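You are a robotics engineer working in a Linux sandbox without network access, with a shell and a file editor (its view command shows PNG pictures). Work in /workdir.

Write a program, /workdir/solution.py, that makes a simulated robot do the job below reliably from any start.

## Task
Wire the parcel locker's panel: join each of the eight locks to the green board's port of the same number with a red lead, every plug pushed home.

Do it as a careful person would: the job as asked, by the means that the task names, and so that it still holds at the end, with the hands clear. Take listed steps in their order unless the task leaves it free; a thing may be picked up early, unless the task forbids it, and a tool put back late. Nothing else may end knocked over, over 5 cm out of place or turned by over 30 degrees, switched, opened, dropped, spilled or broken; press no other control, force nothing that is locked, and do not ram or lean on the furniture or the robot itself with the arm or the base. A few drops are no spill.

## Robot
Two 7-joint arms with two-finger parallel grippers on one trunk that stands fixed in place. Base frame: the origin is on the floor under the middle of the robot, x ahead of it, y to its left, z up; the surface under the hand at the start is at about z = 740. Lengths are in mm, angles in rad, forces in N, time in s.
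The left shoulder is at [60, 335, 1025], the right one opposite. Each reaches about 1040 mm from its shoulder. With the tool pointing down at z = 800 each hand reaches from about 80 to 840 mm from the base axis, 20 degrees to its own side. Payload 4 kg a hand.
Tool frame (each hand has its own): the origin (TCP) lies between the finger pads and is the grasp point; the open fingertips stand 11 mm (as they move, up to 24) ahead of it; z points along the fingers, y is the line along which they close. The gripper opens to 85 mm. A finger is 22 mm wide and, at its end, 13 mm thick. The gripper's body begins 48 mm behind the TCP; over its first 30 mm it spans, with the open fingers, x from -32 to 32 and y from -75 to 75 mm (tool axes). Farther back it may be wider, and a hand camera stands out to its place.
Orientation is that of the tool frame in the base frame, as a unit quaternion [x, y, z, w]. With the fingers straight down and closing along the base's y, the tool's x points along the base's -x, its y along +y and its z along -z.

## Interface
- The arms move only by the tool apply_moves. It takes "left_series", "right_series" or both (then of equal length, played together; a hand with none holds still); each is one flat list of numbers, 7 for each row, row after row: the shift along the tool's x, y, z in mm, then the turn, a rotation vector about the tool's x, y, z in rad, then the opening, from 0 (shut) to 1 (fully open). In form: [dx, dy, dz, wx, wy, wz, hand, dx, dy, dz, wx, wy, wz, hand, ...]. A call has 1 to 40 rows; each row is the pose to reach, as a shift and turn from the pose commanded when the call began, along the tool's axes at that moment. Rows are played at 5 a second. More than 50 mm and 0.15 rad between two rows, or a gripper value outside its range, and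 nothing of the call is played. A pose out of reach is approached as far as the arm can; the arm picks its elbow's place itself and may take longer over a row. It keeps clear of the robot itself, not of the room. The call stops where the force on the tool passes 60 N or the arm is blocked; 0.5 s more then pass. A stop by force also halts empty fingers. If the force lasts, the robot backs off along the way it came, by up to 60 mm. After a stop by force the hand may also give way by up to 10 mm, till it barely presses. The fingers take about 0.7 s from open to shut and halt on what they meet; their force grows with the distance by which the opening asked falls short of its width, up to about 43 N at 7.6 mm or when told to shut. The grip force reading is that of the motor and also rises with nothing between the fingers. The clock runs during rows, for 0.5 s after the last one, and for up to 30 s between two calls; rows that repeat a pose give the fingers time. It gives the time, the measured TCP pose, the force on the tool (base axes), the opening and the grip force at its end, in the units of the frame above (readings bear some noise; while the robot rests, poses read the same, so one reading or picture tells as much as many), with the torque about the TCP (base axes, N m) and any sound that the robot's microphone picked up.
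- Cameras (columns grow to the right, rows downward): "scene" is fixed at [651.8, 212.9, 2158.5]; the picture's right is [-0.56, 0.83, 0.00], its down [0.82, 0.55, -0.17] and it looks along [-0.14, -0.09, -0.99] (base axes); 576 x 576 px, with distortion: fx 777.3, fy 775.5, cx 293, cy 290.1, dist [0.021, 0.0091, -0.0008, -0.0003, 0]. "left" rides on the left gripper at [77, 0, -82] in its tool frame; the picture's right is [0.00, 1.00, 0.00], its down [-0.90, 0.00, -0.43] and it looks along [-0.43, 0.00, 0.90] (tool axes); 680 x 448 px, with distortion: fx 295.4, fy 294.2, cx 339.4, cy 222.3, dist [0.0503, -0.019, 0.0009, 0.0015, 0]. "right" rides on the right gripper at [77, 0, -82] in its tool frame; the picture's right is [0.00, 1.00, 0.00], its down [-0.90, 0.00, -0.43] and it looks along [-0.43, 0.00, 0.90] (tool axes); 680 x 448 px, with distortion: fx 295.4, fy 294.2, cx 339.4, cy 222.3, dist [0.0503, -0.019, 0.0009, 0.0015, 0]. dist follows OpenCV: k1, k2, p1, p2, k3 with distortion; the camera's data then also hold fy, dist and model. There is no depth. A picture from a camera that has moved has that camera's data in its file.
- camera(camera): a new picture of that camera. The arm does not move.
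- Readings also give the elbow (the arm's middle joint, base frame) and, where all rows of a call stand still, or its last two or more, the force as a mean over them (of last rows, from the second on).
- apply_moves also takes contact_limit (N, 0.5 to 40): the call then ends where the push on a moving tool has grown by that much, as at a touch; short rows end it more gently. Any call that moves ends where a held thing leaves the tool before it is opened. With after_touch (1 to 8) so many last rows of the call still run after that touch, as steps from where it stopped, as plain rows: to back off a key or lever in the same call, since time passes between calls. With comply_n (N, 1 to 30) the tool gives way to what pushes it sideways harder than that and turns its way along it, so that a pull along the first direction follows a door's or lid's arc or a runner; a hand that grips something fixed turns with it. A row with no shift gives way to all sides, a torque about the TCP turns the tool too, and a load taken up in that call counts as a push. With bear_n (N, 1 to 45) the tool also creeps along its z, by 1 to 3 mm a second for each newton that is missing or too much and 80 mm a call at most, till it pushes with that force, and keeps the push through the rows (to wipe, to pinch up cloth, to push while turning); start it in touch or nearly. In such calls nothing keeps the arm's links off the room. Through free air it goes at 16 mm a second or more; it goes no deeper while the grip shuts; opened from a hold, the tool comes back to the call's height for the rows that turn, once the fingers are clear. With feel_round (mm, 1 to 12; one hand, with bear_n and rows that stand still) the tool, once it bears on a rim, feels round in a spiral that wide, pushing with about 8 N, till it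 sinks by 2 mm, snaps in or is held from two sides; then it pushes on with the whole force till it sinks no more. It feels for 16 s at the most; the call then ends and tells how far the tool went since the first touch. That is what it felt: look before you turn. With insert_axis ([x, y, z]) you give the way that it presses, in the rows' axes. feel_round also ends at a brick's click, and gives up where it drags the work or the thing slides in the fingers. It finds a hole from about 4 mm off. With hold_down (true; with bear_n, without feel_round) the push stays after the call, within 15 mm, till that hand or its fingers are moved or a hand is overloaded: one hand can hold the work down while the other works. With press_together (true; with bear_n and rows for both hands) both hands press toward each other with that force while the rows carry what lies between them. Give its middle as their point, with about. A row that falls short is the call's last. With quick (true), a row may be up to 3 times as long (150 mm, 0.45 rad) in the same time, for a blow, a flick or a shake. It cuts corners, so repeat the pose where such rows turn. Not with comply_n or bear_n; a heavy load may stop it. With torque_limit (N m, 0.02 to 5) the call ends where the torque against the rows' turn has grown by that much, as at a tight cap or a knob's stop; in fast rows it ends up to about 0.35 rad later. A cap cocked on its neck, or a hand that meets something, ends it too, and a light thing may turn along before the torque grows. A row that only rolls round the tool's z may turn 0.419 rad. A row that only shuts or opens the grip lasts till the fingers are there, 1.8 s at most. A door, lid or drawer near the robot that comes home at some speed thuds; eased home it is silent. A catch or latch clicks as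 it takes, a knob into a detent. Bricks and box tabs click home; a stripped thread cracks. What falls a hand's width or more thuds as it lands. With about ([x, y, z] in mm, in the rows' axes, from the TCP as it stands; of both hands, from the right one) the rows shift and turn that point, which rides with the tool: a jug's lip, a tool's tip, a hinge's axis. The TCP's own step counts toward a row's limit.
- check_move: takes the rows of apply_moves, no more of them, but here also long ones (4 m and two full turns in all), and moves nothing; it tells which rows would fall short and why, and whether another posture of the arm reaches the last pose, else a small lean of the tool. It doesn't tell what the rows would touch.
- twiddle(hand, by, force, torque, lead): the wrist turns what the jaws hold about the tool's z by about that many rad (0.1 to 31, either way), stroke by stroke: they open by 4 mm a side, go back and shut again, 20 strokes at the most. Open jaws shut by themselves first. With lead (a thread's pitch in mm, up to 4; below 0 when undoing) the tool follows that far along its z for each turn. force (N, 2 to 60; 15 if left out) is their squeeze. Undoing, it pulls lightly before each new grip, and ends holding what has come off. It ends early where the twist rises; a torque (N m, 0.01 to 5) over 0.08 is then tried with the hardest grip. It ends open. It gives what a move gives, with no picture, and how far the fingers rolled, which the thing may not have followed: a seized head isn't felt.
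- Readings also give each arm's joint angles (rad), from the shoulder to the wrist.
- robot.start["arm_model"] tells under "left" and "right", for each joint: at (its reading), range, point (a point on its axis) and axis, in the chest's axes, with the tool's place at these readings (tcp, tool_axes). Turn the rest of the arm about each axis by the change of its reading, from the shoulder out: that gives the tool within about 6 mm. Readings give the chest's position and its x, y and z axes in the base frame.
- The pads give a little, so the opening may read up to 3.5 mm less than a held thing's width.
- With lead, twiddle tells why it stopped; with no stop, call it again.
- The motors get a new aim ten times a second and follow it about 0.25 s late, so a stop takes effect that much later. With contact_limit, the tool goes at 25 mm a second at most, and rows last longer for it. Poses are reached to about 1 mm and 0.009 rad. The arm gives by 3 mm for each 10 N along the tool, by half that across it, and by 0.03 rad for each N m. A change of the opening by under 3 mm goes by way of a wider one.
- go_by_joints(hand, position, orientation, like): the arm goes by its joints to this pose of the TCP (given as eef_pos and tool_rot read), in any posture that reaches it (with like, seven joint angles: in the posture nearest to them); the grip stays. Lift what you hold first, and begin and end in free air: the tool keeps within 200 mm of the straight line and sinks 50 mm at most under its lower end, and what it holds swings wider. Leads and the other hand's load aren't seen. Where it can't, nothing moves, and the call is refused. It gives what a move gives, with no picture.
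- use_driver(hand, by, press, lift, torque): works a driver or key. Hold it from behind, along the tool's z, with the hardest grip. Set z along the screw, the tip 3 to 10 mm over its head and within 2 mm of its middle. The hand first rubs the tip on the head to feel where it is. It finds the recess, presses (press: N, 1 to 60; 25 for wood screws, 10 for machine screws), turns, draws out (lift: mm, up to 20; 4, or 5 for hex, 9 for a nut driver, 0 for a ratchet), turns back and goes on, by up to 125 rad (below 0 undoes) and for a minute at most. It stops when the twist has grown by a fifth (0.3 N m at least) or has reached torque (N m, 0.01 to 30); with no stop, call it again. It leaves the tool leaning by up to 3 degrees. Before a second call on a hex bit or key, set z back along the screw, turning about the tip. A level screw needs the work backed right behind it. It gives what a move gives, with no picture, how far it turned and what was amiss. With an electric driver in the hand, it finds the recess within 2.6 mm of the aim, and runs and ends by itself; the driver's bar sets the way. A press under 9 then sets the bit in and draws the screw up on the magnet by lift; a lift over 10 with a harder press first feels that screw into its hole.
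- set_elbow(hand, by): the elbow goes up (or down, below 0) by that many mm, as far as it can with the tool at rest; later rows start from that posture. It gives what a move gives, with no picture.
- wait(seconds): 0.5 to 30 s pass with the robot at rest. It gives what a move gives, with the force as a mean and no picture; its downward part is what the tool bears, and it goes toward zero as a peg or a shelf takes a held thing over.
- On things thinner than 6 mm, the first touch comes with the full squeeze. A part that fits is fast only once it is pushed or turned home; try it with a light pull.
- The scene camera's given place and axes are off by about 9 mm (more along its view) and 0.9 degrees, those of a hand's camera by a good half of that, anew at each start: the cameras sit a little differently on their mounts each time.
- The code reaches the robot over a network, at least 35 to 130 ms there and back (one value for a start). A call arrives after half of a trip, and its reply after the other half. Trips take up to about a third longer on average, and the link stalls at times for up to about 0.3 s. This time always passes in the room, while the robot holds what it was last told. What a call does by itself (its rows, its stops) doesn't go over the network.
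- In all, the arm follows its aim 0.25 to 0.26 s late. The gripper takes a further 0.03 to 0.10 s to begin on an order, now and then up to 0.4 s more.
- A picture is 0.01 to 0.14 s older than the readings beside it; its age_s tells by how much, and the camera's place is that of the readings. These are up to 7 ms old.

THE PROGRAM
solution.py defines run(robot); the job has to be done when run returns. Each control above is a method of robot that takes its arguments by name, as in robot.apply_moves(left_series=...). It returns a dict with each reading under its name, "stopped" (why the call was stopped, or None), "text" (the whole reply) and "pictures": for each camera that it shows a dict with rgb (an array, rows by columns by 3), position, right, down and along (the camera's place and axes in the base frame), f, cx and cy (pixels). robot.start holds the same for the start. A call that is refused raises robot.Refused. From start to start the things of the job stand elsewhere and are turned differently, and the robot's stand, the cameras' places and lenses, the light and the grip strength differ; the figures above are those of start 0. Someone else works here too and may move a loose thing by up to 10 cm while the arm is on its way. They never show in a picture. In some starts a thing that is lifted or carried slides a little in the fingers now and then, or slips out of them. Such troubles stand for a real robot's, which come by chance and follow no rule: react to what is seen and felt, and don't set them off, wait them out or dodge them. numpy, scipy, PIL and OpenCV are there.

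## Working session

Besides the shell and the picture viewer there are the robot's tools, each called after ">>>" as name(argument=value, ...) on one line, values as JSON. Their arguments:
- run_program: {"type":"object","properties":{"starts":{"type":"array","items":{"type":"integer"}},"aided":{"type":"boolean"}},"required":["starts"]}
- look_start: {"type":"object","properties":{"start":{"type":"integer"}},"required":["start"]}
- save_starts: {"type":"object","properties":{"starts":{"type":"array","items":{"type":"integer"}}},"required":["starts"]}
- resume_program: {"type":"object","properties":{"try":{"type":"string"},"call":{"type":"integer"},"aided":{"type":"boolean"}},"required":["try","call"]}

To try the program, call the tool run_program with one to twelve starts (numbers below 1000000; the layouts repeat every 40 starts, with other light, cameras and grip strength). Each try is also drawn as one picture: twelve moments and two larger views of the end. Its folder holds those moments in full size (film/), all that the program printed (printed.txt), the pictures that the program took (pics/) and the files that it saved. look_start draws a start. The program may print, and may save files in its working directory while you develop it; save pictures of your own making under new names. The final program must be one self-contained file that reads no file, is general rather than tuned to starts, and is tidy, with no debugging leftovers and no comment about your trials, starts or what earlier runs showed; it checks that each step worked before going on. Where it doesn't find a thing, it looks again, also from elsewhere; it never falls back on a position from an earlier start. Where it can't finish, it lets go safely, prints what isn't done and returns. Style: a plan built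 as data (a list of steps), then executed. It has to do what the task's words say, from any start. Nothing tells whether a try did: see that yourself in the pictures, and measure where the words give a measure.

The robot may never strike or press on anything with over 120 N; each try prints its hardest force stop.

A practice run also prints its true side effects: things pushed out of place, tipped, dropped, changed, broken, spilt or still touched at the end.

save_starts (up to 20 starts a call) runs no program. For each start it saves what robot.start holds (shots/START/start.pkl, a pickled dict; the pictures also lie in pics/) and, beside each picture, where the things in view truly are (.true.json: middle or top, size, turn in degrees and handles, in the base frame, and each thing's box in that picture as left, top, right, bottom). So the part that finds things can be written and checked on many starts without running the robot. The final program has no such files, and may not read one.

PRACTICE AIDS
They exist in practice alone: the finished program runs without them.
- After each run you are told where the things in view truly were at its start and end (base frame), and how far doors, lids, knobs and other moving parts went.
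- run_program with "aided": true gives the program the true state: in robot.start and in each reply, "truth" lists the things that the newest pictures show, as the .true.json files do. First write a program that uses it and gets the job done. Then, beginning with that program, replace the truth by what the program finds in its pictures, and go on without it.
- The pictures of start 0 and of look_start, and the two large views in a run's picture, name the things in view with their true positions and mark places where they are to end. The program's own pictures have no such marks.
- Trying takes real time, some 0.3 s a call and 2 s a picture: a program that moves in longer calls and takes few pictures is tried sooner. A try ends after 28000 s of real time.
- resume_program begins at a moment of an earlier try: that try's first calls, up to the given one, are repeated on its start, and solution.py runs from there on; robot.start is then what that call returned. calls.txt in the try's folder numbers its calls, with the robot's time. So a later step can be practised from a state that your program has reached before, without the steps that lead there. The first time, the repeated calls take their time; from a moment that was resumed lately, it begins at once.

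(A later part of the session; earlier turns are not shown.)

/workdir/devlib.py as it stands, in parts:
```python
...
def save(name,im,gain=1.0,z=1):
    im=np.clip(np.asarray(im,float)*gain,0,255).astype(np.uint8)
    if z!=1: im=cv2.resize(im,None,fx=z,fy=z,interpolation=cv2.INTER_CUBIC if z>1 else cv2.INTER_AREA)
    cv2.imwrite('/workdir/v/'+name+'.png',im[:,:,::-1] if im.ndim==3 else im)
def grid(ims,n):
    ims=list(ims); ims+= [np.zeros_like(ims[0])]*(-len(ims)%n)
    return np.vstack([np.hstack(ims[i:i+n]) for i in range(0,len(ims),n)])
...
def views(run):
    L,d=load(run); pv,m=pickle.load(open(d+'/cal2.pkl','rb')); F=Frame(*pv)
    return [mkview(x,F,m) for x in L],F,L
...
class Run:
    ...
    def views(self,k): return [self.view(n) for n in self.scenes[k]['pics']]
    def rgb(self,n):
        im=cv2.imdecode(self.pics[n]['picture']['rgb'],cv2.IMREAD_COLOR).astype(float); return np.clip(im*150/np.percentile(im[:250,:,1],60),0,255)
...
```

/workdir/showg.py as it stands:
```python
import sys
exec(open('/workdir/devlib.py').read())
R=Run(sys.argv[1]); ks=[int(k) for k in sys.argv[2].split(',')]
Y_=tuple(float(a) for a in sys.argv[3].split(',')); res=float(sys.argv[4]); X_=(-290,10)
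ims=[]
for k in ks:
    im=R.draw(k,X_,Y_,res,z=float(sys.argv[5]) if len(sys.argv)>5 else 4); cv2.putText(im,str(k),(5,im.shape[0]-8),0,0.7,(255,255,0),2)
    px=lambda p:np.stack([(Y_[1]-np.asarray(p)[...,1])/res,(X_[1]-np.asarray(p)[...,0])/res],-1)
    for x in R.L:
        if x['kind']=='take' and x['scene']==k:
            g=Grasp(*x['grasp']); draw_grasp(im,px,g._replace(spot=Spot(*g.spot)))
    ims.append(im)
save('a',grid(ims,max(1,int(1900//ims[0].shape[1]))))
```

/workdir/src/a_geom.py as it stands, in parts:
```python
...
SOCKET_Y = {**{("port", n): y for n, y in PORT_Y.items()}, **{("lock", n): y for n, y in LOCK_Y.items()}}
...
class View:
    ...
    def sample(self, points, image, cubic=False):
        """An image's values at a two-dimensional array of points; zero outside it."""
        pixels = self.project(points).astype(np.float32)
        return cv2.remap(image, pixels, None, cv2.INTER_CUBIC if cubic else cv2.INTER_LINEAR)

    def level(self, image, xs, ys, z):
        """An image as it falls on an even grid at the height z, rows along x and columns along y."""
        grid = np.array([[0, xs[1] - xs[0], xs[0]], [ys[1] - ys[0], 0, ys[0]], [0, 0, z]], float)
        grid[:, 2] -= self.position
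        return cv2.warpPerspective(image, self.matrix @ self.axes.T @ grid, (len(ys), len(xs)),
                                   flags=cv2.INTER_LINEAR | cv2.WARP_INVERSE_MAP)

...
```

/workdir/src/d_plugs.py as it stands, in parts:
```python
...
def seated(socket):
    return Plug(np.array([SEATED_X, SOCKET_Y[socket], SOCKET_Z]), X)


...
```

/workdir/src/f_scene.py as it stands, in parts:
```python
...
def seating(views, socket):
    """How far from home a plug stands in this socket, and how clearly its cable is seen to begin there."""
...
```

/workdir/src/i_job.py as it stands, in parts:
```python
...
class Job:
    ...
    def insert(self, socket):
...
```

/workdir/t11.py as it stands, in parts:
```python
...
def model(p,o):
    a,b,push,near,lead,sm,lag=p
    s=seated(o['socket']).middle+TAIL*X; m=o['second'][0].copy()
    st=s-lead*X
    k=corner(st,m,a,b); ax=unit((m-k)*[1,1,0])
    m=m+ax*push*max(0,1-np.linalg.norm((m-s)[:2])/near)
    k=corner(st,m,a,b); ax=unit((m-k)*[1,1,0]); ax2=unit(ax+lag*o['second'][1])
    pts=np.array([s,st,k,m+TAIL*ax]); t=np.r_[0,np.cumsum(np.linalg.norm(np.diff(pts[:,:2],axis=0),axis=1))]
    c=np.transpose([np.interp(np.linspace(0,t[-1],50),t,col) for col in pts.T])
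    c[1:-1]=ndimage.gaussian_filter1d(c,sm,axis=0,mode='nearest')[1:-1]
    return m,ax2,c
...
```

View /workdir/v/a.png

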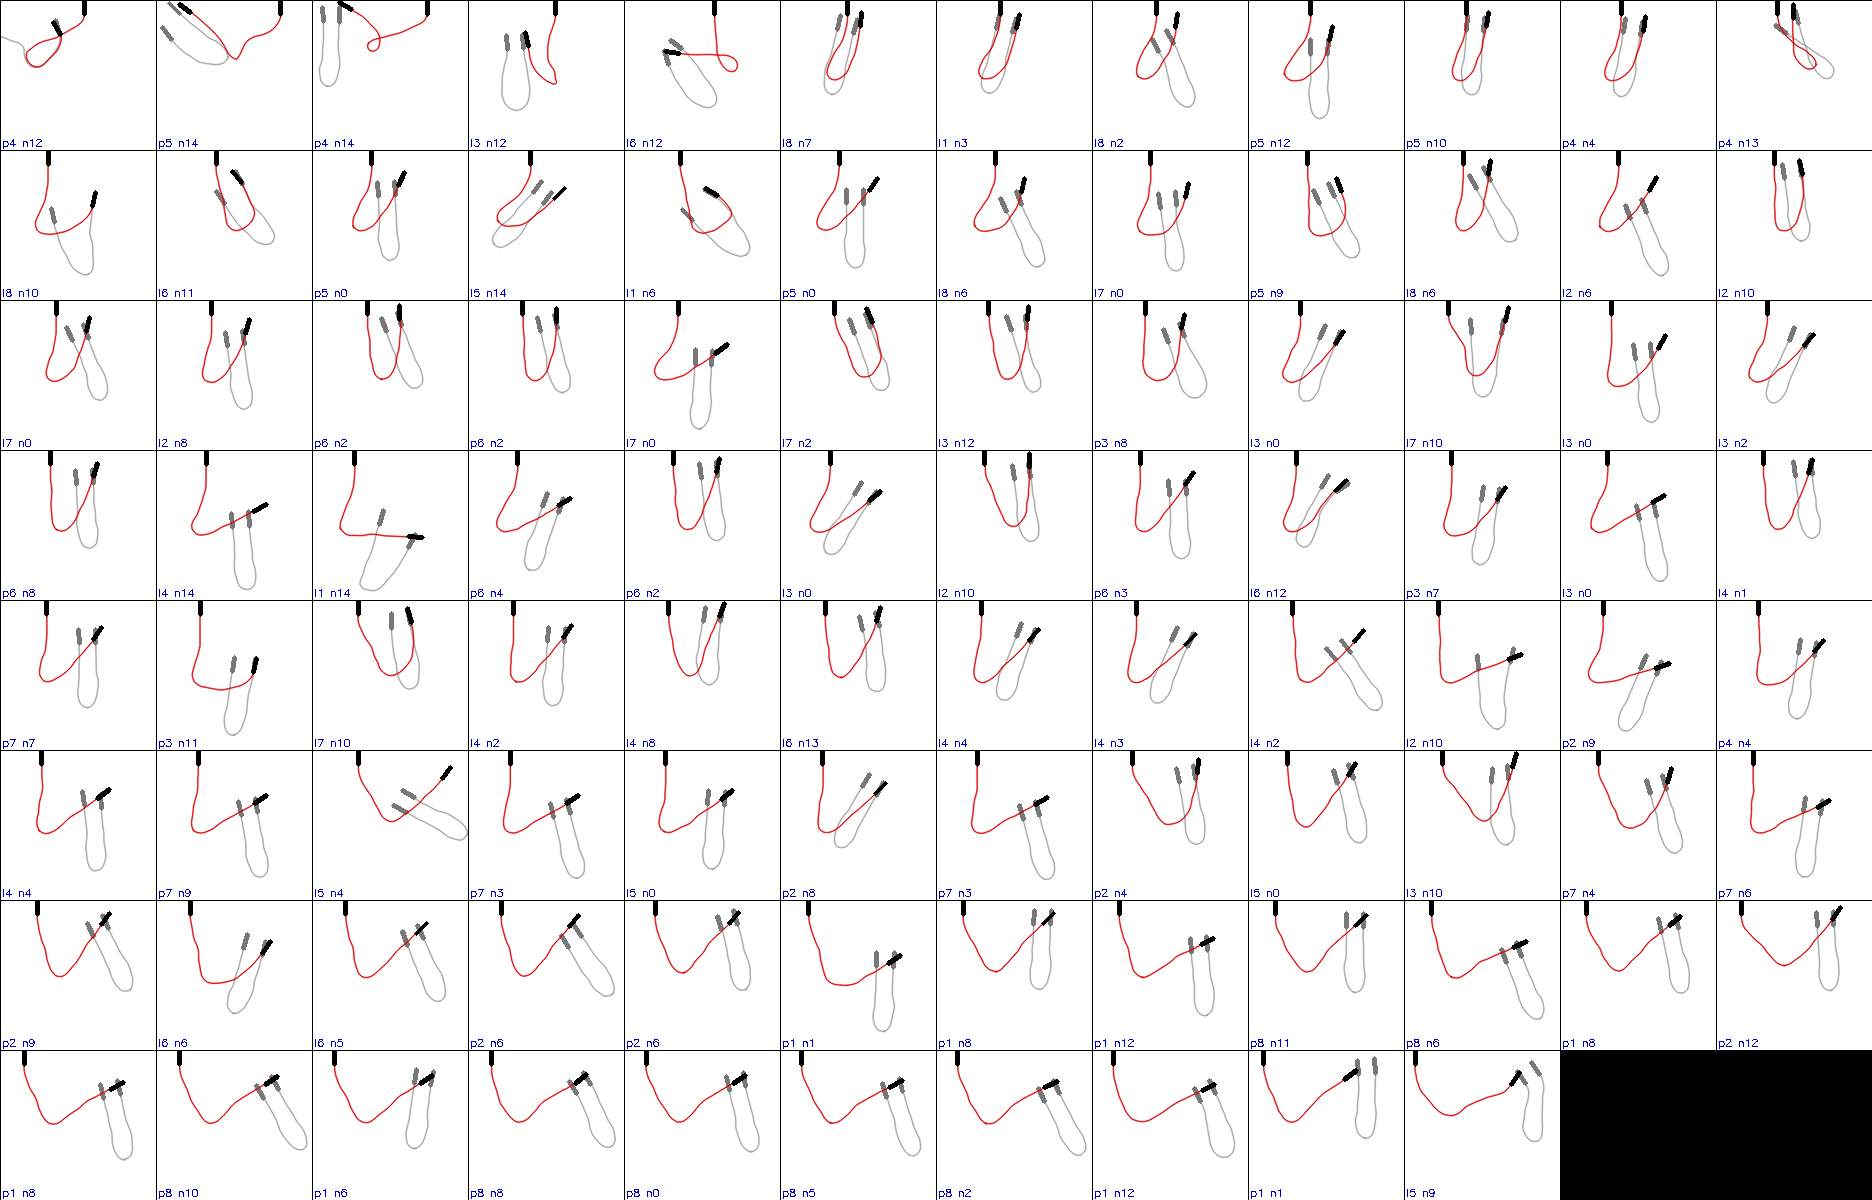

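```bash
cd /workdir && sed -i 's/gaussian_filter1d(c,sm,/gaussian_filter1d(c,abs(sm)+0.1,/' t11.py && python3 t11.py 2>&1 | tail -12
```

```text
86 [174.12 207.84  26.69 283.97  44.02   3.12   0.13]
[[10.37  9.34 12.54]
 [19.42 16.68 16.76]
 [37.46 43.12 24.99]]
still [15.13 31.42 46.75]
[36.   30.13 21.47 14.43  7.84  3.48  3.05  2.61  2.11  4.84]
```

View /workdir/v/a.png

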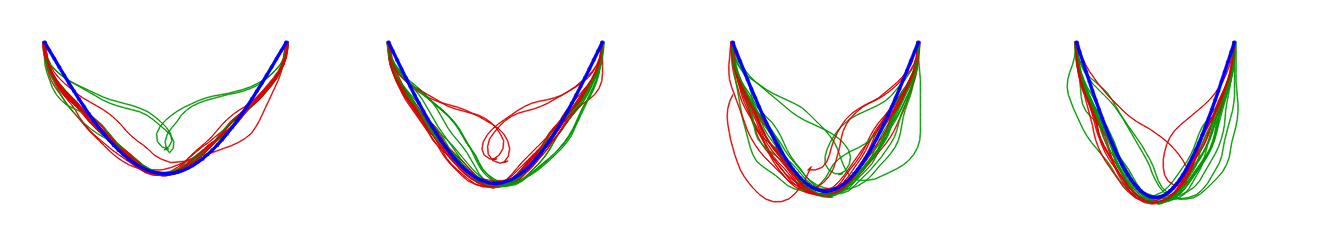

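```bash
cd /workdir && for s in 0 5 10 7; do echo == $s; grep -a -A1 -B2 "^DRAW" runs/009_start$s/dev.txt | grep -av "^--\|>>" | awk '/^DRAW/{d=$0; getline n; gsub(/  +/," ",n); gsub(/  +/," ",d); gsub(/  +/," ",p); sub(/ e \[.*\] F/," F",p); sub(/ e \[.*\] F/," F",n); print substr(p,1,62) " | " substr(d,1,20) " | " substr(n,1,100); next} {p=$0}' | head -7; done; python3 showg.py 009_start0 12,13,14,15,16,17 -400,-20 1.2
```

```text
== 0
 c355 t=589.1 r [-207.9 -212.4 26. ] F [-0.4 -0.6 1.6] o 2.3 4 | DRAW [ -0.4 -35. 0.  |  c356 t=591.9 r [-207.2 -247.3 39.2] F [-0.2 0.6 0. ] o 2.3 42.4 
 c374 t=624.6 r [-196.2 -233. 25.7] F [ 0.2 -1.3 2.6] o 3.0 43 | DRAW [-18. -30. 0.]  |  c375 t=627.5 r [-214.4 -262. 39.5] F [ 0.2 -0.4 0.3] o 3.0 42.2 
 c393 t=656.5 r [-199.6 -248.5 25.8] F [ 0. -0.6 2.4] o 2.3 42 | DRAW [-15.1 -31.6 0. |  c394 t=659.3 r [-215.2 -280.5 39.7] F [ 1.2 -0.6 -0.5] o 2.3 42.5 
 c412 t=688.4 r [-190.2 -253.1 25.6] F [-0.4 0.4 0.9] o 2.7 43 | DRAW [ -37. -114.1 0 |  c413 t=694.4 r [-227.4 -366.3 39.6] F [-0.1 -0.4 -0.4] o 2.7 43.0 
 c485 t=812.9 l [-84. 202.5 31.2] F [ 0.9 0.2 -0.5] o 2.7 42.8 | DRAW [-42.1 -42.8 0. |  c486 t=815.7 l [-109.7 177.7 39. ] F [ 1.5 1.2 -0.4] o 2.7 42.8 out of reach q [ 1.1 1.7 2. 2. -1.5
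 c524 t=876.0 l [-122.2 262.8 31.9] F [ 0.5 1.3 -0.2] o 2.9 42 | DRAW [-25.1 -24.4 0. |  c525 t=878.7 l [-147. 238.1 40.4] F [1. 1.5 0.8] o 2.3 42.9 
 c910 t=1486.2 l [-136.7 161.4 42.8] F [ 8.9 -8.6 2. ] o 0.0 3 | DRAW [-27.5 -21.6 0. |  c911 t=1488.4 l [-151.3 148.8 46.6] F [-0.2 0.4 0.4] o 0.0 30.3 stopped in row 8 (left hand): the f
== 5
 c305 t=507.6 l [-68. 50. 26.8] F [ 0.9 -0.1 0.1] o 3.1 39.2  | DRAW [-36.4 47.7 0.  |  c306 t=511.5 l [-104.4 97.3 40.8] F [ 0.2 -0.1 0.5] o 3.1 40.0 
 c324 t=541.9 l [-69.5 66.5 26.5] F [-0.2 0.3 1. ] o 2.6 39.7  | DRAW [-98.1 69.1 0.  |  c325 t=547.9 l [-167.7 136.3 39.8] F [-0.1 0.5 0. ] o 2.6 40.0 
 c361 t=603.3 l [-82.9 73. 25.6] F [-0.9 0.5 2.4] o 2.4 40.3  | DRAW [-71.1 55.2 0.  |  c362 t=608.1 l [-154. 128. 38.9] F [-0.4 -0. -0.2] o 2.7 39.5 
 c380 t=637.9 l [-83.1 86.1 25.6] F [-0.3 -0.5 4.3] o 2.9 40.0 | DRAW [-81.3 38.5 0.  |  c381 t=643.0 l [-164.7 124.9 39.3] F [-1. 0.4 -0.9] o 2.9 39.3 
 c399 t=673.1 l [-94.8 84. 25.7] F [-0.2 0.2 0.1] o 3.1 39.8  | DRAW [-80.2 40.9 0.  |  c400 t=678.0 l [-175.4 125.5 39.7] F [-0.9 0.3 -0.6] o 3.1 39.5 
 c418 t=708.6 l [-103. 102.5 29.3] F [-0.2 -0.5 0.4] o 1.5 39. | DRAW [-80.4 40.4 0.  |  c419 t=713.7 l [-183.2 143. 40.2] F [ 0.2 -0.4 0. ] o 1.5 39.8 
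 c437 t=743.2 l [-154.9 120.5 25.5] F [ 0.2 -0.8 2.5] o 3.0 39 | DRAW [-57.6 69.1 0.  |  c438 t=748.2 l [-212.4 189.9 39.1] F [-0.1 0.8 -0.6] o 3.0 40.0 
== 10
 c380 t=607.7 l [-112.1 41. 33.8] F [-0.4 0.9 -0.2] o 0.0 21.9 | DRAW [-79.7 -41.8 0. |  c381 t=612.3 l [-192.5 -1.1 41.1] F [ 1.2 -0.7 -0.3] o 0.0 21.0 
 c400 t=638.0 l [-101.6 79.4 33.5] F [ 5.1 -2.1 0.9] o 3.4 27. | DRAW [-94. -74.6 0.  |  c401 t=644.0 l [-199.4 4.4 38.4] F [ 0.5 1. -0.6] o 3.4 28.1 
 c419 t=670.6 r [-182.3 -1.3 26. ] F [ 0.6 -0.1 0.7] o 3.6 27. | DRAW [-76.4 47.6 0.  |  c420 t=675.6 r [-258.5 46.1 40.2] F [-0.5 -1. 0.2] o 3.6 27.5 
 c490 t=775.8 r [-101.9 -187.2 29.9] F [-1.3 -0.6 -0.5] o 2.6  | DRAW [-18.8 -57. 0.  |  c491 t=779.1 r [-121.5 -244.2 38.4] F [ 0. 0.5 -0.2] o 2.6 27.4 
== 7
 c405 t=630.1 l [-101.9 95. 31.5] F [ 0.1 -0.1 -0.1] o 3.1 33. | DRAW [-16.9 30.6 0.  |  c406 t=633.4 l [-119.8 125.6 40.4] F [ 0.6 -1.4 0.5] o 3.1 33.1 
 c444 t=692.9 l [-93.5 113.1 31.5] F [ 0.4 0.3 -0.4] o 2.6 32. | DRAW [-31.2 -15.8 0. |  c445 t=695.3 l [-124. 97.2 37.7] F [ 0.4 0.3 -0.4] o 2.6 32.7 
```

View /workdir/v/a.png

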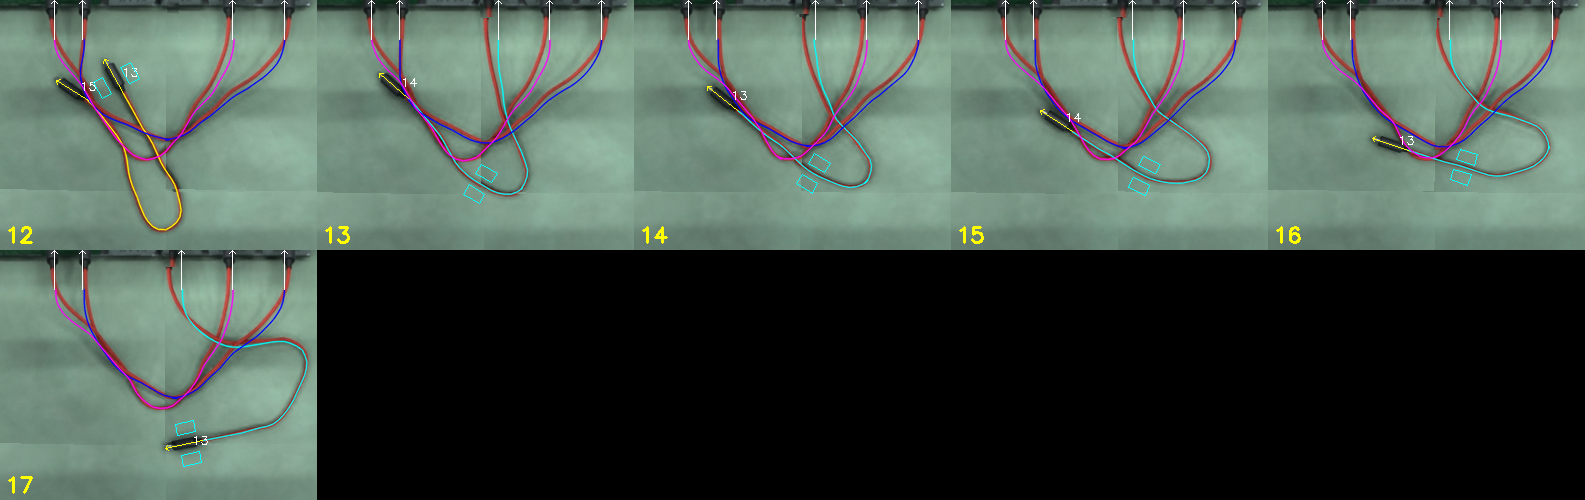

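```bash
cd /workdir && awk '/^SCENE 16 /,/^SCENE 17 /' runs/009_start5/dev.txt | cut -c1-150 | sed 's/  */ /g'; awk '/^SCENE 15 /,/^SCENE 16 /' runs/009_start10/dev.txt | cut -c1-150| sed 's/  */ /g'; awk '/^SCENE 18 /,/^SCENE 19 /' runs/009_start8/dev.txt | cut -c1-150| sed 's/  */ /g'; cat runs/009_start*/dev.txt | grep -a -o "heard: [^']*" | sort | uniq -c
```

```text
SCENE 16 c394 pics 159..166 ends 16 dt 6 13(-50,-42,7|-45)-14(-59,-56,8|-30) 11/60 ; 11(-155,-102,7|19)-12(-119,-129,7|55) 13/60 ; L3-15(-31,89,6|3) 
 plan dt 0.5 out {'l2': np.float64(-0.5), 'p1': np.float64(0.0), 'l4': np.float64(-0.5), 'p2': np.float64(-0.5)}
TAKE c394 15 CABLE [-93.1 84.2 4.1] hd 3 pt 9 cost 0.0 risk 0.0 l yaw 3 tilt 6 sh 0.0 side 0 open 16 
 c396 t=667.3 l [-95.2 84. 46.6] e [ 1.7 0.4 -1.2] r [-1 3 5] F [0. 0. 0.2] o 1.3 0.0 
 c397 t=669.7 l [-95.7 83.7 37.9] e [ 1.2 0.1 -1.9] r [-1 3 3] F [-0. 0.3 -0.4] o 16.1 0.0 
 c398 t=671.5 l [-94.9 84. 25.6] e [0. 0. 0.] r [0 0 0] F [0.4 0.2 0.4] o 16.1 0.0 stopped in row 5 (left hand): the force on the tool changed q 
 c399 t=673.1 l [-94.8 84. 25.7] e [0.1 0. 0.1] r [0 0 0] F [-0.2 0.2 0.1] o 3.1 39.8 
DRAW [-80.2 40.9 0. ] [-115.8 101.8 6. ]
 c400 t=678.0 l [-175.4 125.5 39.7] e [-0.4 0.6 -0.1] r [2 0 0] F [-0.9 0.3 -0.6] o 3.1 39.5 
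 c401 t=680.2 l [-170.9 125.1 124.5] e [ 4.1 0.2 -0.5] r [-2 -8 6] F [ 8.9 -2.4 -3.7] o 22.4 0.1 
 >> ['heard: pop']
SCENE 17 c413 pics 167..174 ends 16 dt 8 FILLDIFF {('port', 4)} 12(-50,-42,7|-45)-13(-58,-56,8|-29) 12/60 ; 10(-155,-102,7|19)-11(-119,-128,7|56) 14/6
SCENE 15 c394 pics 156..163 ends 16 dt 4 L4-14(-20,45,6|-34) 15/12 ; P8-L8 13/60 ; P7-L7 15/60 ; P6-15(-38,-176,8|-12) 16/13 ; P5-L5 14/13 ; P3-L3 20
 plan dt 0.2 out {'p3': np.float64(-0.5)}
TAKE c394 14 CABLE [-84.8 88.8 3.4] hd -22 pt 3 cost 13.9 risk 13.5 l yaw -22 tilt 6 sh 0.0 side -4 open 20 [-18. -6.]
 c396 t=631.6 l [-106.7 79.7 48.1] e [-1.6 -0.3 0.3] r [ -5 -12 0] F [ 0.4 0.6 -0.8] o 2.0 0.0 
 c397 t=633.4 l [-88.3 86. 41.5] e [-1.2 -0. 1.7] r [-10 -7 -2] F [-0.3 -0.6 -0.5] o 19.7 0.0 
 c398 t=635.2 l [-87.6 85.8 25.7] e [0. 0. 0.] r [0 0 0] F [-0.7 -0.2 1.3] o 19.7 0.1 stopped in row 5 (left hand): the force on the tool changed 
 c399 t=636.8 l [-87. 86.5 25.6] e [ 0.6 0.7 -0.1] r [0 0 0] F [ 0.3 -0. 0.3] o 3.4 28.0 
 c400 t=638.0 l [-101.6 79.4 33.5] e [ 4. -0.4 1.8] r [-4 -7 4] F [ 5.1 -2.1 0.9] o 3.4 27.9 
DRAW [-94. -74.6 0. ] [-129.4 46.7 6. ]
 c401 t=644.0 l [-199.4 4.4 38.4] e [ 0.2 -0.7 -1.4] r [2 0 0] F [ 0.5 1. -0.6] o 3.4 28.1 
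 >> ['heard: pop']
 c402 t=646.0 l [-199.4 4.8 125.4] e [ 0.2 -0.3 0.4] r [0 0 0] F [-0.2 -0.8 -0.2] o 22.5 0.1 
SCENE 16 c414 pics 164..171 ends 16 dt 4 FILLDIFF {('port', 3)} L4-13(-135,-21,7|-51) 13/11 ; L3-14(-150,-39,7|-39) 14/11 ; P8-L8 13/60 ; P7-L7 16/60 
SCENE 18 c457 pics 182..189 ends 16 dt 5 14(-34,-275,7|-2)-15(-36,-228,8|3) 15/60 ; P8-L8 13/60 ; P7-L7 27/60 ; P6-L6 14/24 ; P5-L5 14/24 ; P3-L3 14/
 plan dt 0.0 out {'l5': np.float64(0.0)}
TAKE c457 14 [ -33.9 -275.2 6.8] hd -2 pt -1 cost 1.2 risk 0.4 r yaw -14 tilt 10 sh -5.0 side 0 open 25 [0. 6.]
 pic 190 right
 c460 t=763.2 r [ -42.1 -269.1 46.6] e [-1.9 -0.4 -2.9] r [ 2 -1 1] F [-0.2 -0.4 -0.9] o 2.7 0.1 
 c461 t=764.9 r [ -41.4 -273.8 38.3] e [-1.2 0.9 -3.2] r [1 1 5] F [ 2.1 2.1 -0.1] o 24.4 0.1 
 c462 t=766.7 r [ -41.6 -273.9 25.7] e [0. 0. 0.] r [0 0 0] F [-1.3 1.3 1.9] o 24.9 0.1 stopped in row 6 (right hand): the force on the tool chan
 c463 t=768.3 r [ -41.3 -271.8 26.7] e [0.3 2.1 1. ] r [2 0 2] F [-0.2 3. 1.9] o 13.2 32.6 
 c464 t=770.2 r [ -41.9 -269.2 32.3] e [-0.3 -1.3 0.6] r [0 0 0] F [-0.8 -1. -0.1] o 13.2 33.0 
 c465 t=771.7 r [ -60.6 -268.9 82.9] e [-0.6 -1.1 0.2] r [ 0 -2 0] F [ 1.7 0.3 -0.2] o 13.2 32.9 
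 pic 191 right
INSERT ('port', 4) [-5.7 -0. 22. ] [-98.5 -0. 17.2]
 c467 t=775.6 r [-37.5 17. 56.7] e [-0.7 0. 0. ] r [ 6 -1 3] F [-0.2 -0.4 0.3] o 13.2 33.0 
 c468 t=776.5 r [-36.5 16.7 56.9] e [-0.7 0. 0.2] r [ 6 -3 1] F [-0.6 -0.7 -0.8] o 13.2 32.9 
 c469 t=779.9 r [-21. 16.9 56.5] e [0. 0. 0.] r [0 0 0] F [-1.4 -0.6 -1.3] o 13.2 33.4 stopped in row 14 (right hand): the force on the tool chang
 >> ['heard: snap']
 c470 t=780.7 r [-21.1 16.8 56.2] e [ 0.4 -0.1 -0.3] r [ 0 -3 1] F [-0.3 -0.5 -4.3] o 13.2 32.8 
 c471 t=782.8 r [-21.9 14.8 126.5] e [-0.4 -2.1 1.5] r [ 0 -11 1] F [ 1. -0.5 -0.3] o 22.8 0.0 
SCENE 19 c483 pics 192..199 ends 16 dt 5 P8-L8 14/50 ; P7-L7 60/10 ; P6-L6 16/27 ; P5-L5 16/31 ; P4-15(-10,-212,7|-57) 25/10 ; P3-L3 14/60 ; P2-L2 15
      7 heard: pop
    187 heard: snap
```

```bash
cd /workdir && for f in runs/009_start*/dev.txt; do grep -a -B3 "heard: pop" $f | grep -av "^--" | sed 's/  */ /g; s/ r \[[^]]*\]//2; s/ e \[[^]]*\]//' | cut -c1-110 | sed "s|^|$(echo $f | cut -d/ -f2 | cut -c10-) |"; done; ls runs/009_start5; python3 - <<'E'
import pickle,sys
sys.path.insert(0,'/workdir')
E
grep -a -m3 "changed" runs/009_start5/calls.txt | cut -c1-300; head -c 600 runs/009_start5/calls.txt
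```

```text
10  c400 t=638.0 l [-101.6 79.4 33.5] r [-4 -7 4] F [ 5.1 -2.1 0.9] o 3.4 27.9 
10 DRAW [-94. -74.6 0. ] [-129.4 46.7 6. ]
10  c401 t=644.0 l [-199.4 4.4 38.4] r [2 0 0] F [ 0.5 1. -0.6] o 3.4 28.1 
10  >> ['heard: pop']
5 DRAW [-80.2 40.9 0. ] [-115.8 101.8 6. ]
5  c400 t=678.0 l [-175.4 125.5 39.7] r [2 0 0] F [-0.9 0.3 -0.6] o 3.1 39.5 
5  c401 t=680.2 l [-170.9 125.1 124.5] r [-2 -8 6] F [ 8.9 -2.4 -3.7] o 22.4 0.1 
5  >> ['heard: pop']
6 DRAW [-119.1 14.6 0. ] [-220.8 247.2 6. ]
6  c568 t=922.0 l [-173.8 237.4 40.7] r [0 0 0] F [3.7 0.8 0.5] o 5.4 27.5 stopped in row 8 (left hand): the for
6  c569 t=924.2 l [-171.6 237.9 123.4] r [1 4 4] F [ 7.3 2.6 -3.3] o 22.2 0.4 
6  >> ['heard: pop']
8  c508 t=837.6 l [-24.3 16.5 58.6] r [-8 -8 2] F [-0.9 2.1 0.4] o 13.0 33.0 
8 UNPLUG ('port', 4)
8  c509 t=840.0 l [-58.8 14.8 59.6] r [-10 -10 -2] F [-0.2 0.2 -0.3] o 13.0 33.0 
8  >> ['heard: pop']
8  c529 t=873.9 r [ -22. -299. 56.4] F [0.1 1.4 0.1] o 12.7 32.6 
8 UNPLUG ('lock', 7)
8  c530 t=876.4 r [ -57.4 -298. 56.9] F [ 0.1 -0.2 -0.5] o 12.7 32.5 
8  >> ['heard: pop']
8  c639 t=1056.5 r [-24.6 -85.2 56.8] F [-0.7 2.6 0.3] o 12.8 32.7 
8 UNPLUG ('port', 7)
8  c640 t=1059.0 r [-59.5 -84.9 56.2] F [0.5 0.6 0.8] o 12.8 33.0 
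8  >> ['heard: pop']
9 DRAW [-88.7 -15.4 0. ] [-123.7 -90.7 6. ]
9  c730 t=1108.2 r [-187.4 -116.1 41. ] F [ 3.6 -0.1 0.1] o 2.6 33.2 stopped in row 18 (right hand): the force o
9  c731 t=1110.2 r [-182.6 -116.1 121. ] F [13.9 0.4 -6.5] o 23.6 0.0 
9  >> ['heard: pop']
calls.txt
dev.txt
film
film.png
log.pkl
pics
printed.txt
solution.py
1 7.2 s apply_moves
2 7.3 s camera
3 7.5 s camera
4 9.5 s apply_moves
5 9.6 s camera
6 9.8 s camera
7 12.6 s apply_moves
8 12.7 s camera
9 12.9 s camera
10 14.7 s apply_moves
11 14.8 s camera
12 15.0 s camera
13 19.9 s apply_moves
14 20.0 s camera
15 20.2 s camera
16 22.8 s apply_moves
17 23.0 s camera
18 23.2 s camera
19 25.6 s apply_moves
20 25.7 s camera
21 26.0 s camera
22 28.5 s apply_moves
23 28.7 s camera
24 28.9 s camera
25 42.5 s apply_moves
26 42.6 s camera
27 45.1 s apply_moves
28 46.8 s apply_moves
29 48.8 s apply_moves
30 50.4 s apply_moves
31 52.0 s apply_moves
32 52.2 s camera
3
```

```bash
cd /workdir && for s in 2 3 7 4; do echo == $s; grep -a -E "plan dt|^PRESS" runs/009_start$s/dev.txt | tail -7 | sed 's/np.float64//g; s/plan dt [0-9.]* out//; s/[ ()'"'"']//g' | tr '\n' ' '; echo; done; cat > t12.py <<'E'
from devlib import *
import re
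rows=[]
for s in (2,3,4,7,8,10):
    R=Run(f'009_start{s}'); known=set(); K={}
    for l in open(R.dir+'/dev.txt',errors='ignore'):
        if l.startswith('SCENE'): K[int(l.split()[1])]=set(known)
        elif l.startswith('INSERT'): so=eval(l[7:18])
        elif 'heard: snap' in l: known.add(so)
        elif l.startswith('UNPLUG'): known.discard(eval(l[7:18]))
        elif 'heard: pop' in l and s==10: known.discard(('port',3))
    for k in range(6,min(len(R.scenes),32),1):
        V=R.views(k)[:8]
        for so in SOCKET_Y: rows.append((s,k,so,so in K[k],*seating(V,so)))
pickle.dump(rows,open('seat.pkl','wb'))
F=np.array([r[4:] for r in rows if r[3]]); E=np.array([r[4:] for r in rows if not r[3]])
print(len(F),'filled clarity',np.percentile(F[:,1],[0,1,3,10,50]),'out',np.percentile(F[:,0],[1,10,50,90,97,99]))
print(len(E),'empty clarity',np.percentile(E[:,1],[50,90,97,99,100]))
print([(r[0],r[1],r[2][0][0]+str(r[2][1]),float(r[4]),round(float(r[5]),2)) for r in rows if r[3] and (r[5]<0.25 or r[4]>0.5)])
E
python3 t12.py
```

```text
== 2
{p5:1.0,l5:7.0,p2:-0.5,l4:-0.5,l7:0.0,p4:-0.5,l3:0.5,p6:-0.5} {p5:1.0,l5:7.0,l1:0.0,l7:0.5,p4:-0.5,l3:0.5,p6:-0.5} {p5:0.5,l5:6.0,p2:-0.5,l1:0.5,l4:-0.5,l7:0.5,p4:-0.5,l3:0.5,p6:-0.5} PRESSlock,5 {p5:1.0,p2:-0.5,l1:0.5,l4:-0.5,l7:1.0,p4:-0.5,l3:0.5,p6:-0.5} PRESSlock,7 {p5:0.5,l1:-0.5,l7:0.0,p4:-0.5,l3:0.0,p6:-0.5} 
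== 3
{l3:0.0,l2:-0.5,l7:-0.5,p3:-0.5,l4:1.5} {l3:-0.5,l6:-0.5,p4:-0.5,l2:-0.5,l7:-0.5,p3:-0.5,p6:-0.5,l4:1.5,p2:-0.5,p8:0.0} {l3:0.0,p4:-0.5,l2:-0.5,l7:-0.5,p3:-0.5,l4:1.5,p8:-0.5} {l3:-0.5,p4:-0.5,l2:-0.5,l7:-0.5,p3:-0.5,p6:-0.5,l4:1.5,p8:-0.5} {l3:0.0,p4:-0.5,l2:-0.5,l7:-0.5,p3:-0.5,p6:-0.5,l4:2.0,p8:-0.5} PRESSlock,4 {l3:0.0,l6:-0.5,p4:-0.5,l2:-0.5,l7:-0.5,p3:-0.5,p6:-0.5,l4:0.5,p8:0.0} 
== 7
{p2:0.5,l5:-0.5,p4:1.5} {p2:-0.5,p1:-0.5,p4:1.0} {p1:13.0,p4:1.5} {p5:-0.5,l5:-0.5,p4:1.0} {l3:-0.5,p4:1.0} PRESSport,4 {l5:-0.5,p4:-0.5} 
== 4
PRESSport,6 {p3:-0.5,p6:1.0,p2:-0.5,l2:-0.5} {p7:-0.5,p3:0.0,l7:-0.5,p6:1.0,l3:1.0,p5:-0.5,p2:-0.5,l2:-0.5} PRESSlock,3 {p3:-0.5,p6:1.0,l3:0.0,l6:-0.5,p5:-0.5,p2:-0.5,l2:0.0} PRESSport,6 {p7:-0.5,l5:-0.5,p3:-0.5,l7:-0.5,p6:0.0,l3:-0.5,l6:-0.5,p5:-0.5,p2:-0.5,l2:0.0} 
1218 filled clarity [0.   0.07 0.25 0.64 0.86] out [-2.  -1.5 -1.   0.   1.   1.5]
414 empty clarity [0. 0. 0. 0. 0.]
[(2, 7, 'p5', 1.0, 0.82), (2, 8, 'p5', 1.5, 0.83), (2, 9, 'p5', 1.5, 0.77), (2, 10, 'p5', 1.0, 0.82), (2, 11, 'p5', 1.0, 0.84), (2, 12, 'p5', 1.0, 0.83), (2, 13, 'p5', 1.0, 0.84), (2, 13, 'l7', 1.0, 0.37), (2, 14, 'p5', 1.0, 0.83), (2, 15, 'l5', 6.0, 0.49), (2, 16, 'p5', 1.0, 0.84), (2, 16, 'l5', 7.0, 0.53), (2, 17, 'p5', 1.0, 0.83), (2, 17, 'l5', 7.0, 0.61), (2, 18, 'l5', 6.0, 0.5), (2, 19, 'p5', 1.0, 0.85), (2, 19, 'l7', 1.0, 0.47), (3, 12, 'l4', 1.5, 0.52), (3, 13, 'l4', 1.5, 0.56), (3, 14, 'l4', 1.5, 0.54), (3, 15, 'l4', 1.5, 0.54), (3, 16, 'l4', 1.5, 0.53), (3, 17, 'l4', 1.5, 0.54), (3, 18, 'l4', 2.0, 0.54), (4, 12, 'p6', 1.5, 0.59), (4, 12, 'p7', -1.0, 0.09), (4, 13, 'p6', 1.0, 0.6), (4, 13, 'p7', -1.0, 0.14), (4, 14, 'p6', 1.5, 0.53), (4, 14, 'p7', -0.5, 0.15), (4, 15, 'p6', 1.5, 0.61), (4, 15, 'p7', -1.0, 0.11), (4, 16, 'p6', 1.5, 0.61), (4, 16, 'p7',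 -1.0, 0.16), (4, 17, 'p6', 1.5, 0.6), (4, 17, 'p7', -1.0, 0.21), (4, 17, 'l3', 0.5, 0.07), (4, 18, 'p6', 1.0, 0.82), (4, 18, 'p7', -1.0, 0.14), (4, 18, 'l3', 0.0, 0.04), (4, 19, 'p6', 1.0, 0.76), (4, 19, 'p7', -0.5, 0.15), (4, 19, 'l3', 1.0, 0.07), (4, 20, 'p6', 1.0, 0.75), (4, 20, 'p7', -1.0, 0.11), (4, 21, 'p7', -0.5, 0.07), (7, 15, 'p4', 1.5, 0.17), (7, 16, 'p4', 1.0, 0.21), (7, 17, 'p1', 13.0, 0.72), (7, 17, 'p4', 1.5, 0.27), (7, 18, 'p4', 1.0, 0.27), (7, 19, 'p4', 1.0, 0.46), (8, 19, 'l7', -1.5, 0.06), (8, 20, 'p4', -2.0, 0.18), (8, 20, 'l6', -1.5, 0.0), (8, 20, 'l7', -5.5, 0.0), (8, 21, 'l6', 1.0, 0.1), (8, 21, 'l7', -1.5, 0.02), (8, 22, 'l6', 0.5, 0.07), (8, 23, 'l6', -0.5, 0.09), (8, 24, 'l6', 0.5, 0.2), (8, 25, 'p8', -2.0, 0.21), (8, 25, 'l6', 0.0, 0.22), (8, 26, 'p8', -1.5, 0.2), (8, 26, 'l6', -0.5, 0.2), (8, 27, 'l6', 0.0, 0.24), (8, 28, 'l6', 1.0, 0.13), (8, 29, 'p8', -1.5, 0.22), (8, 29, 'l4', 0.0, 0.09), (8, 29, 'l8', -5.5, 0.0), (8, 30, 'l4', -3.0, 0.0), (8, 30, 'l5', 1.0, 0.7), (8, 30, 'l6', 2.0, 0.62), (8, 30, 'l8', -5.5, 0.0), (8, 31, 'l4', -1.5, 0.0), (8, 31, 'l6', 2.5, 0.58), (8, 31, 'l8', -5.5, 0.0), (10, 9, 'p3', 1.5, 0.43), (10, 10, 'p3', 1.5, 0.43), (10, 11, 'p3', 1.0, 0.46), (10, 12, 'p3', 1.5, 0.52), (10, 13, 'p3', 1.5, 0.47), (10, 14, 'p3', 1.5, 0.56)]
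```

```bash
cd /workdir && cat > t13.py <<'E'
from devlib import *
rows=[]
for run,k,so in [('009_start4',18,('lock',3)),('009_start4',18,('port',7)),('009_start4',18,('port',6)),('009_start8',20,('lock',6)),('009_start8',31,('lock',4)),('009_start8',31,('lock',8)),('009_start2',17,('lock',5)),('009_start3',17,('lock',4))]:
    R=Run(run); V=R.views(k)[:8]; m=seated(so).middle
    V.sort(key=lambda v:np.linalg.norm(v.position-m)); ims=[]
    for v in V:
        if v.sample(m[None,None],v.clear)[0,0]<0.5 or len(ims)==3: continue
        xs=np.arange(10,-70,-0.4); ys=m[1]+np.arange(45,-45,-0.4)
        im=np.ascontiguousarray(np.clip(v.level(v.rgb,xs,ys,36.)*150/np.median(v.rgb[...,1]),0,255).astype(np.uint8))
        for x in (0,-28,-36.5): cv2.circle(im,(112,int((10-x)/0.4)),1,(255,255,0),-1)
        ims.append(im)
    ims+=[ims[0]*0]*(3-len(ims)); cv2.putText(ims[0],f'{run[9:]} {k} {so[0][0]}{so[1]}',(3,195),0,0.5,(255,255,0),1); rows+=ims
save('a',grid(rows,6))
E
python3 t13.py
```

```text
(no output)
```

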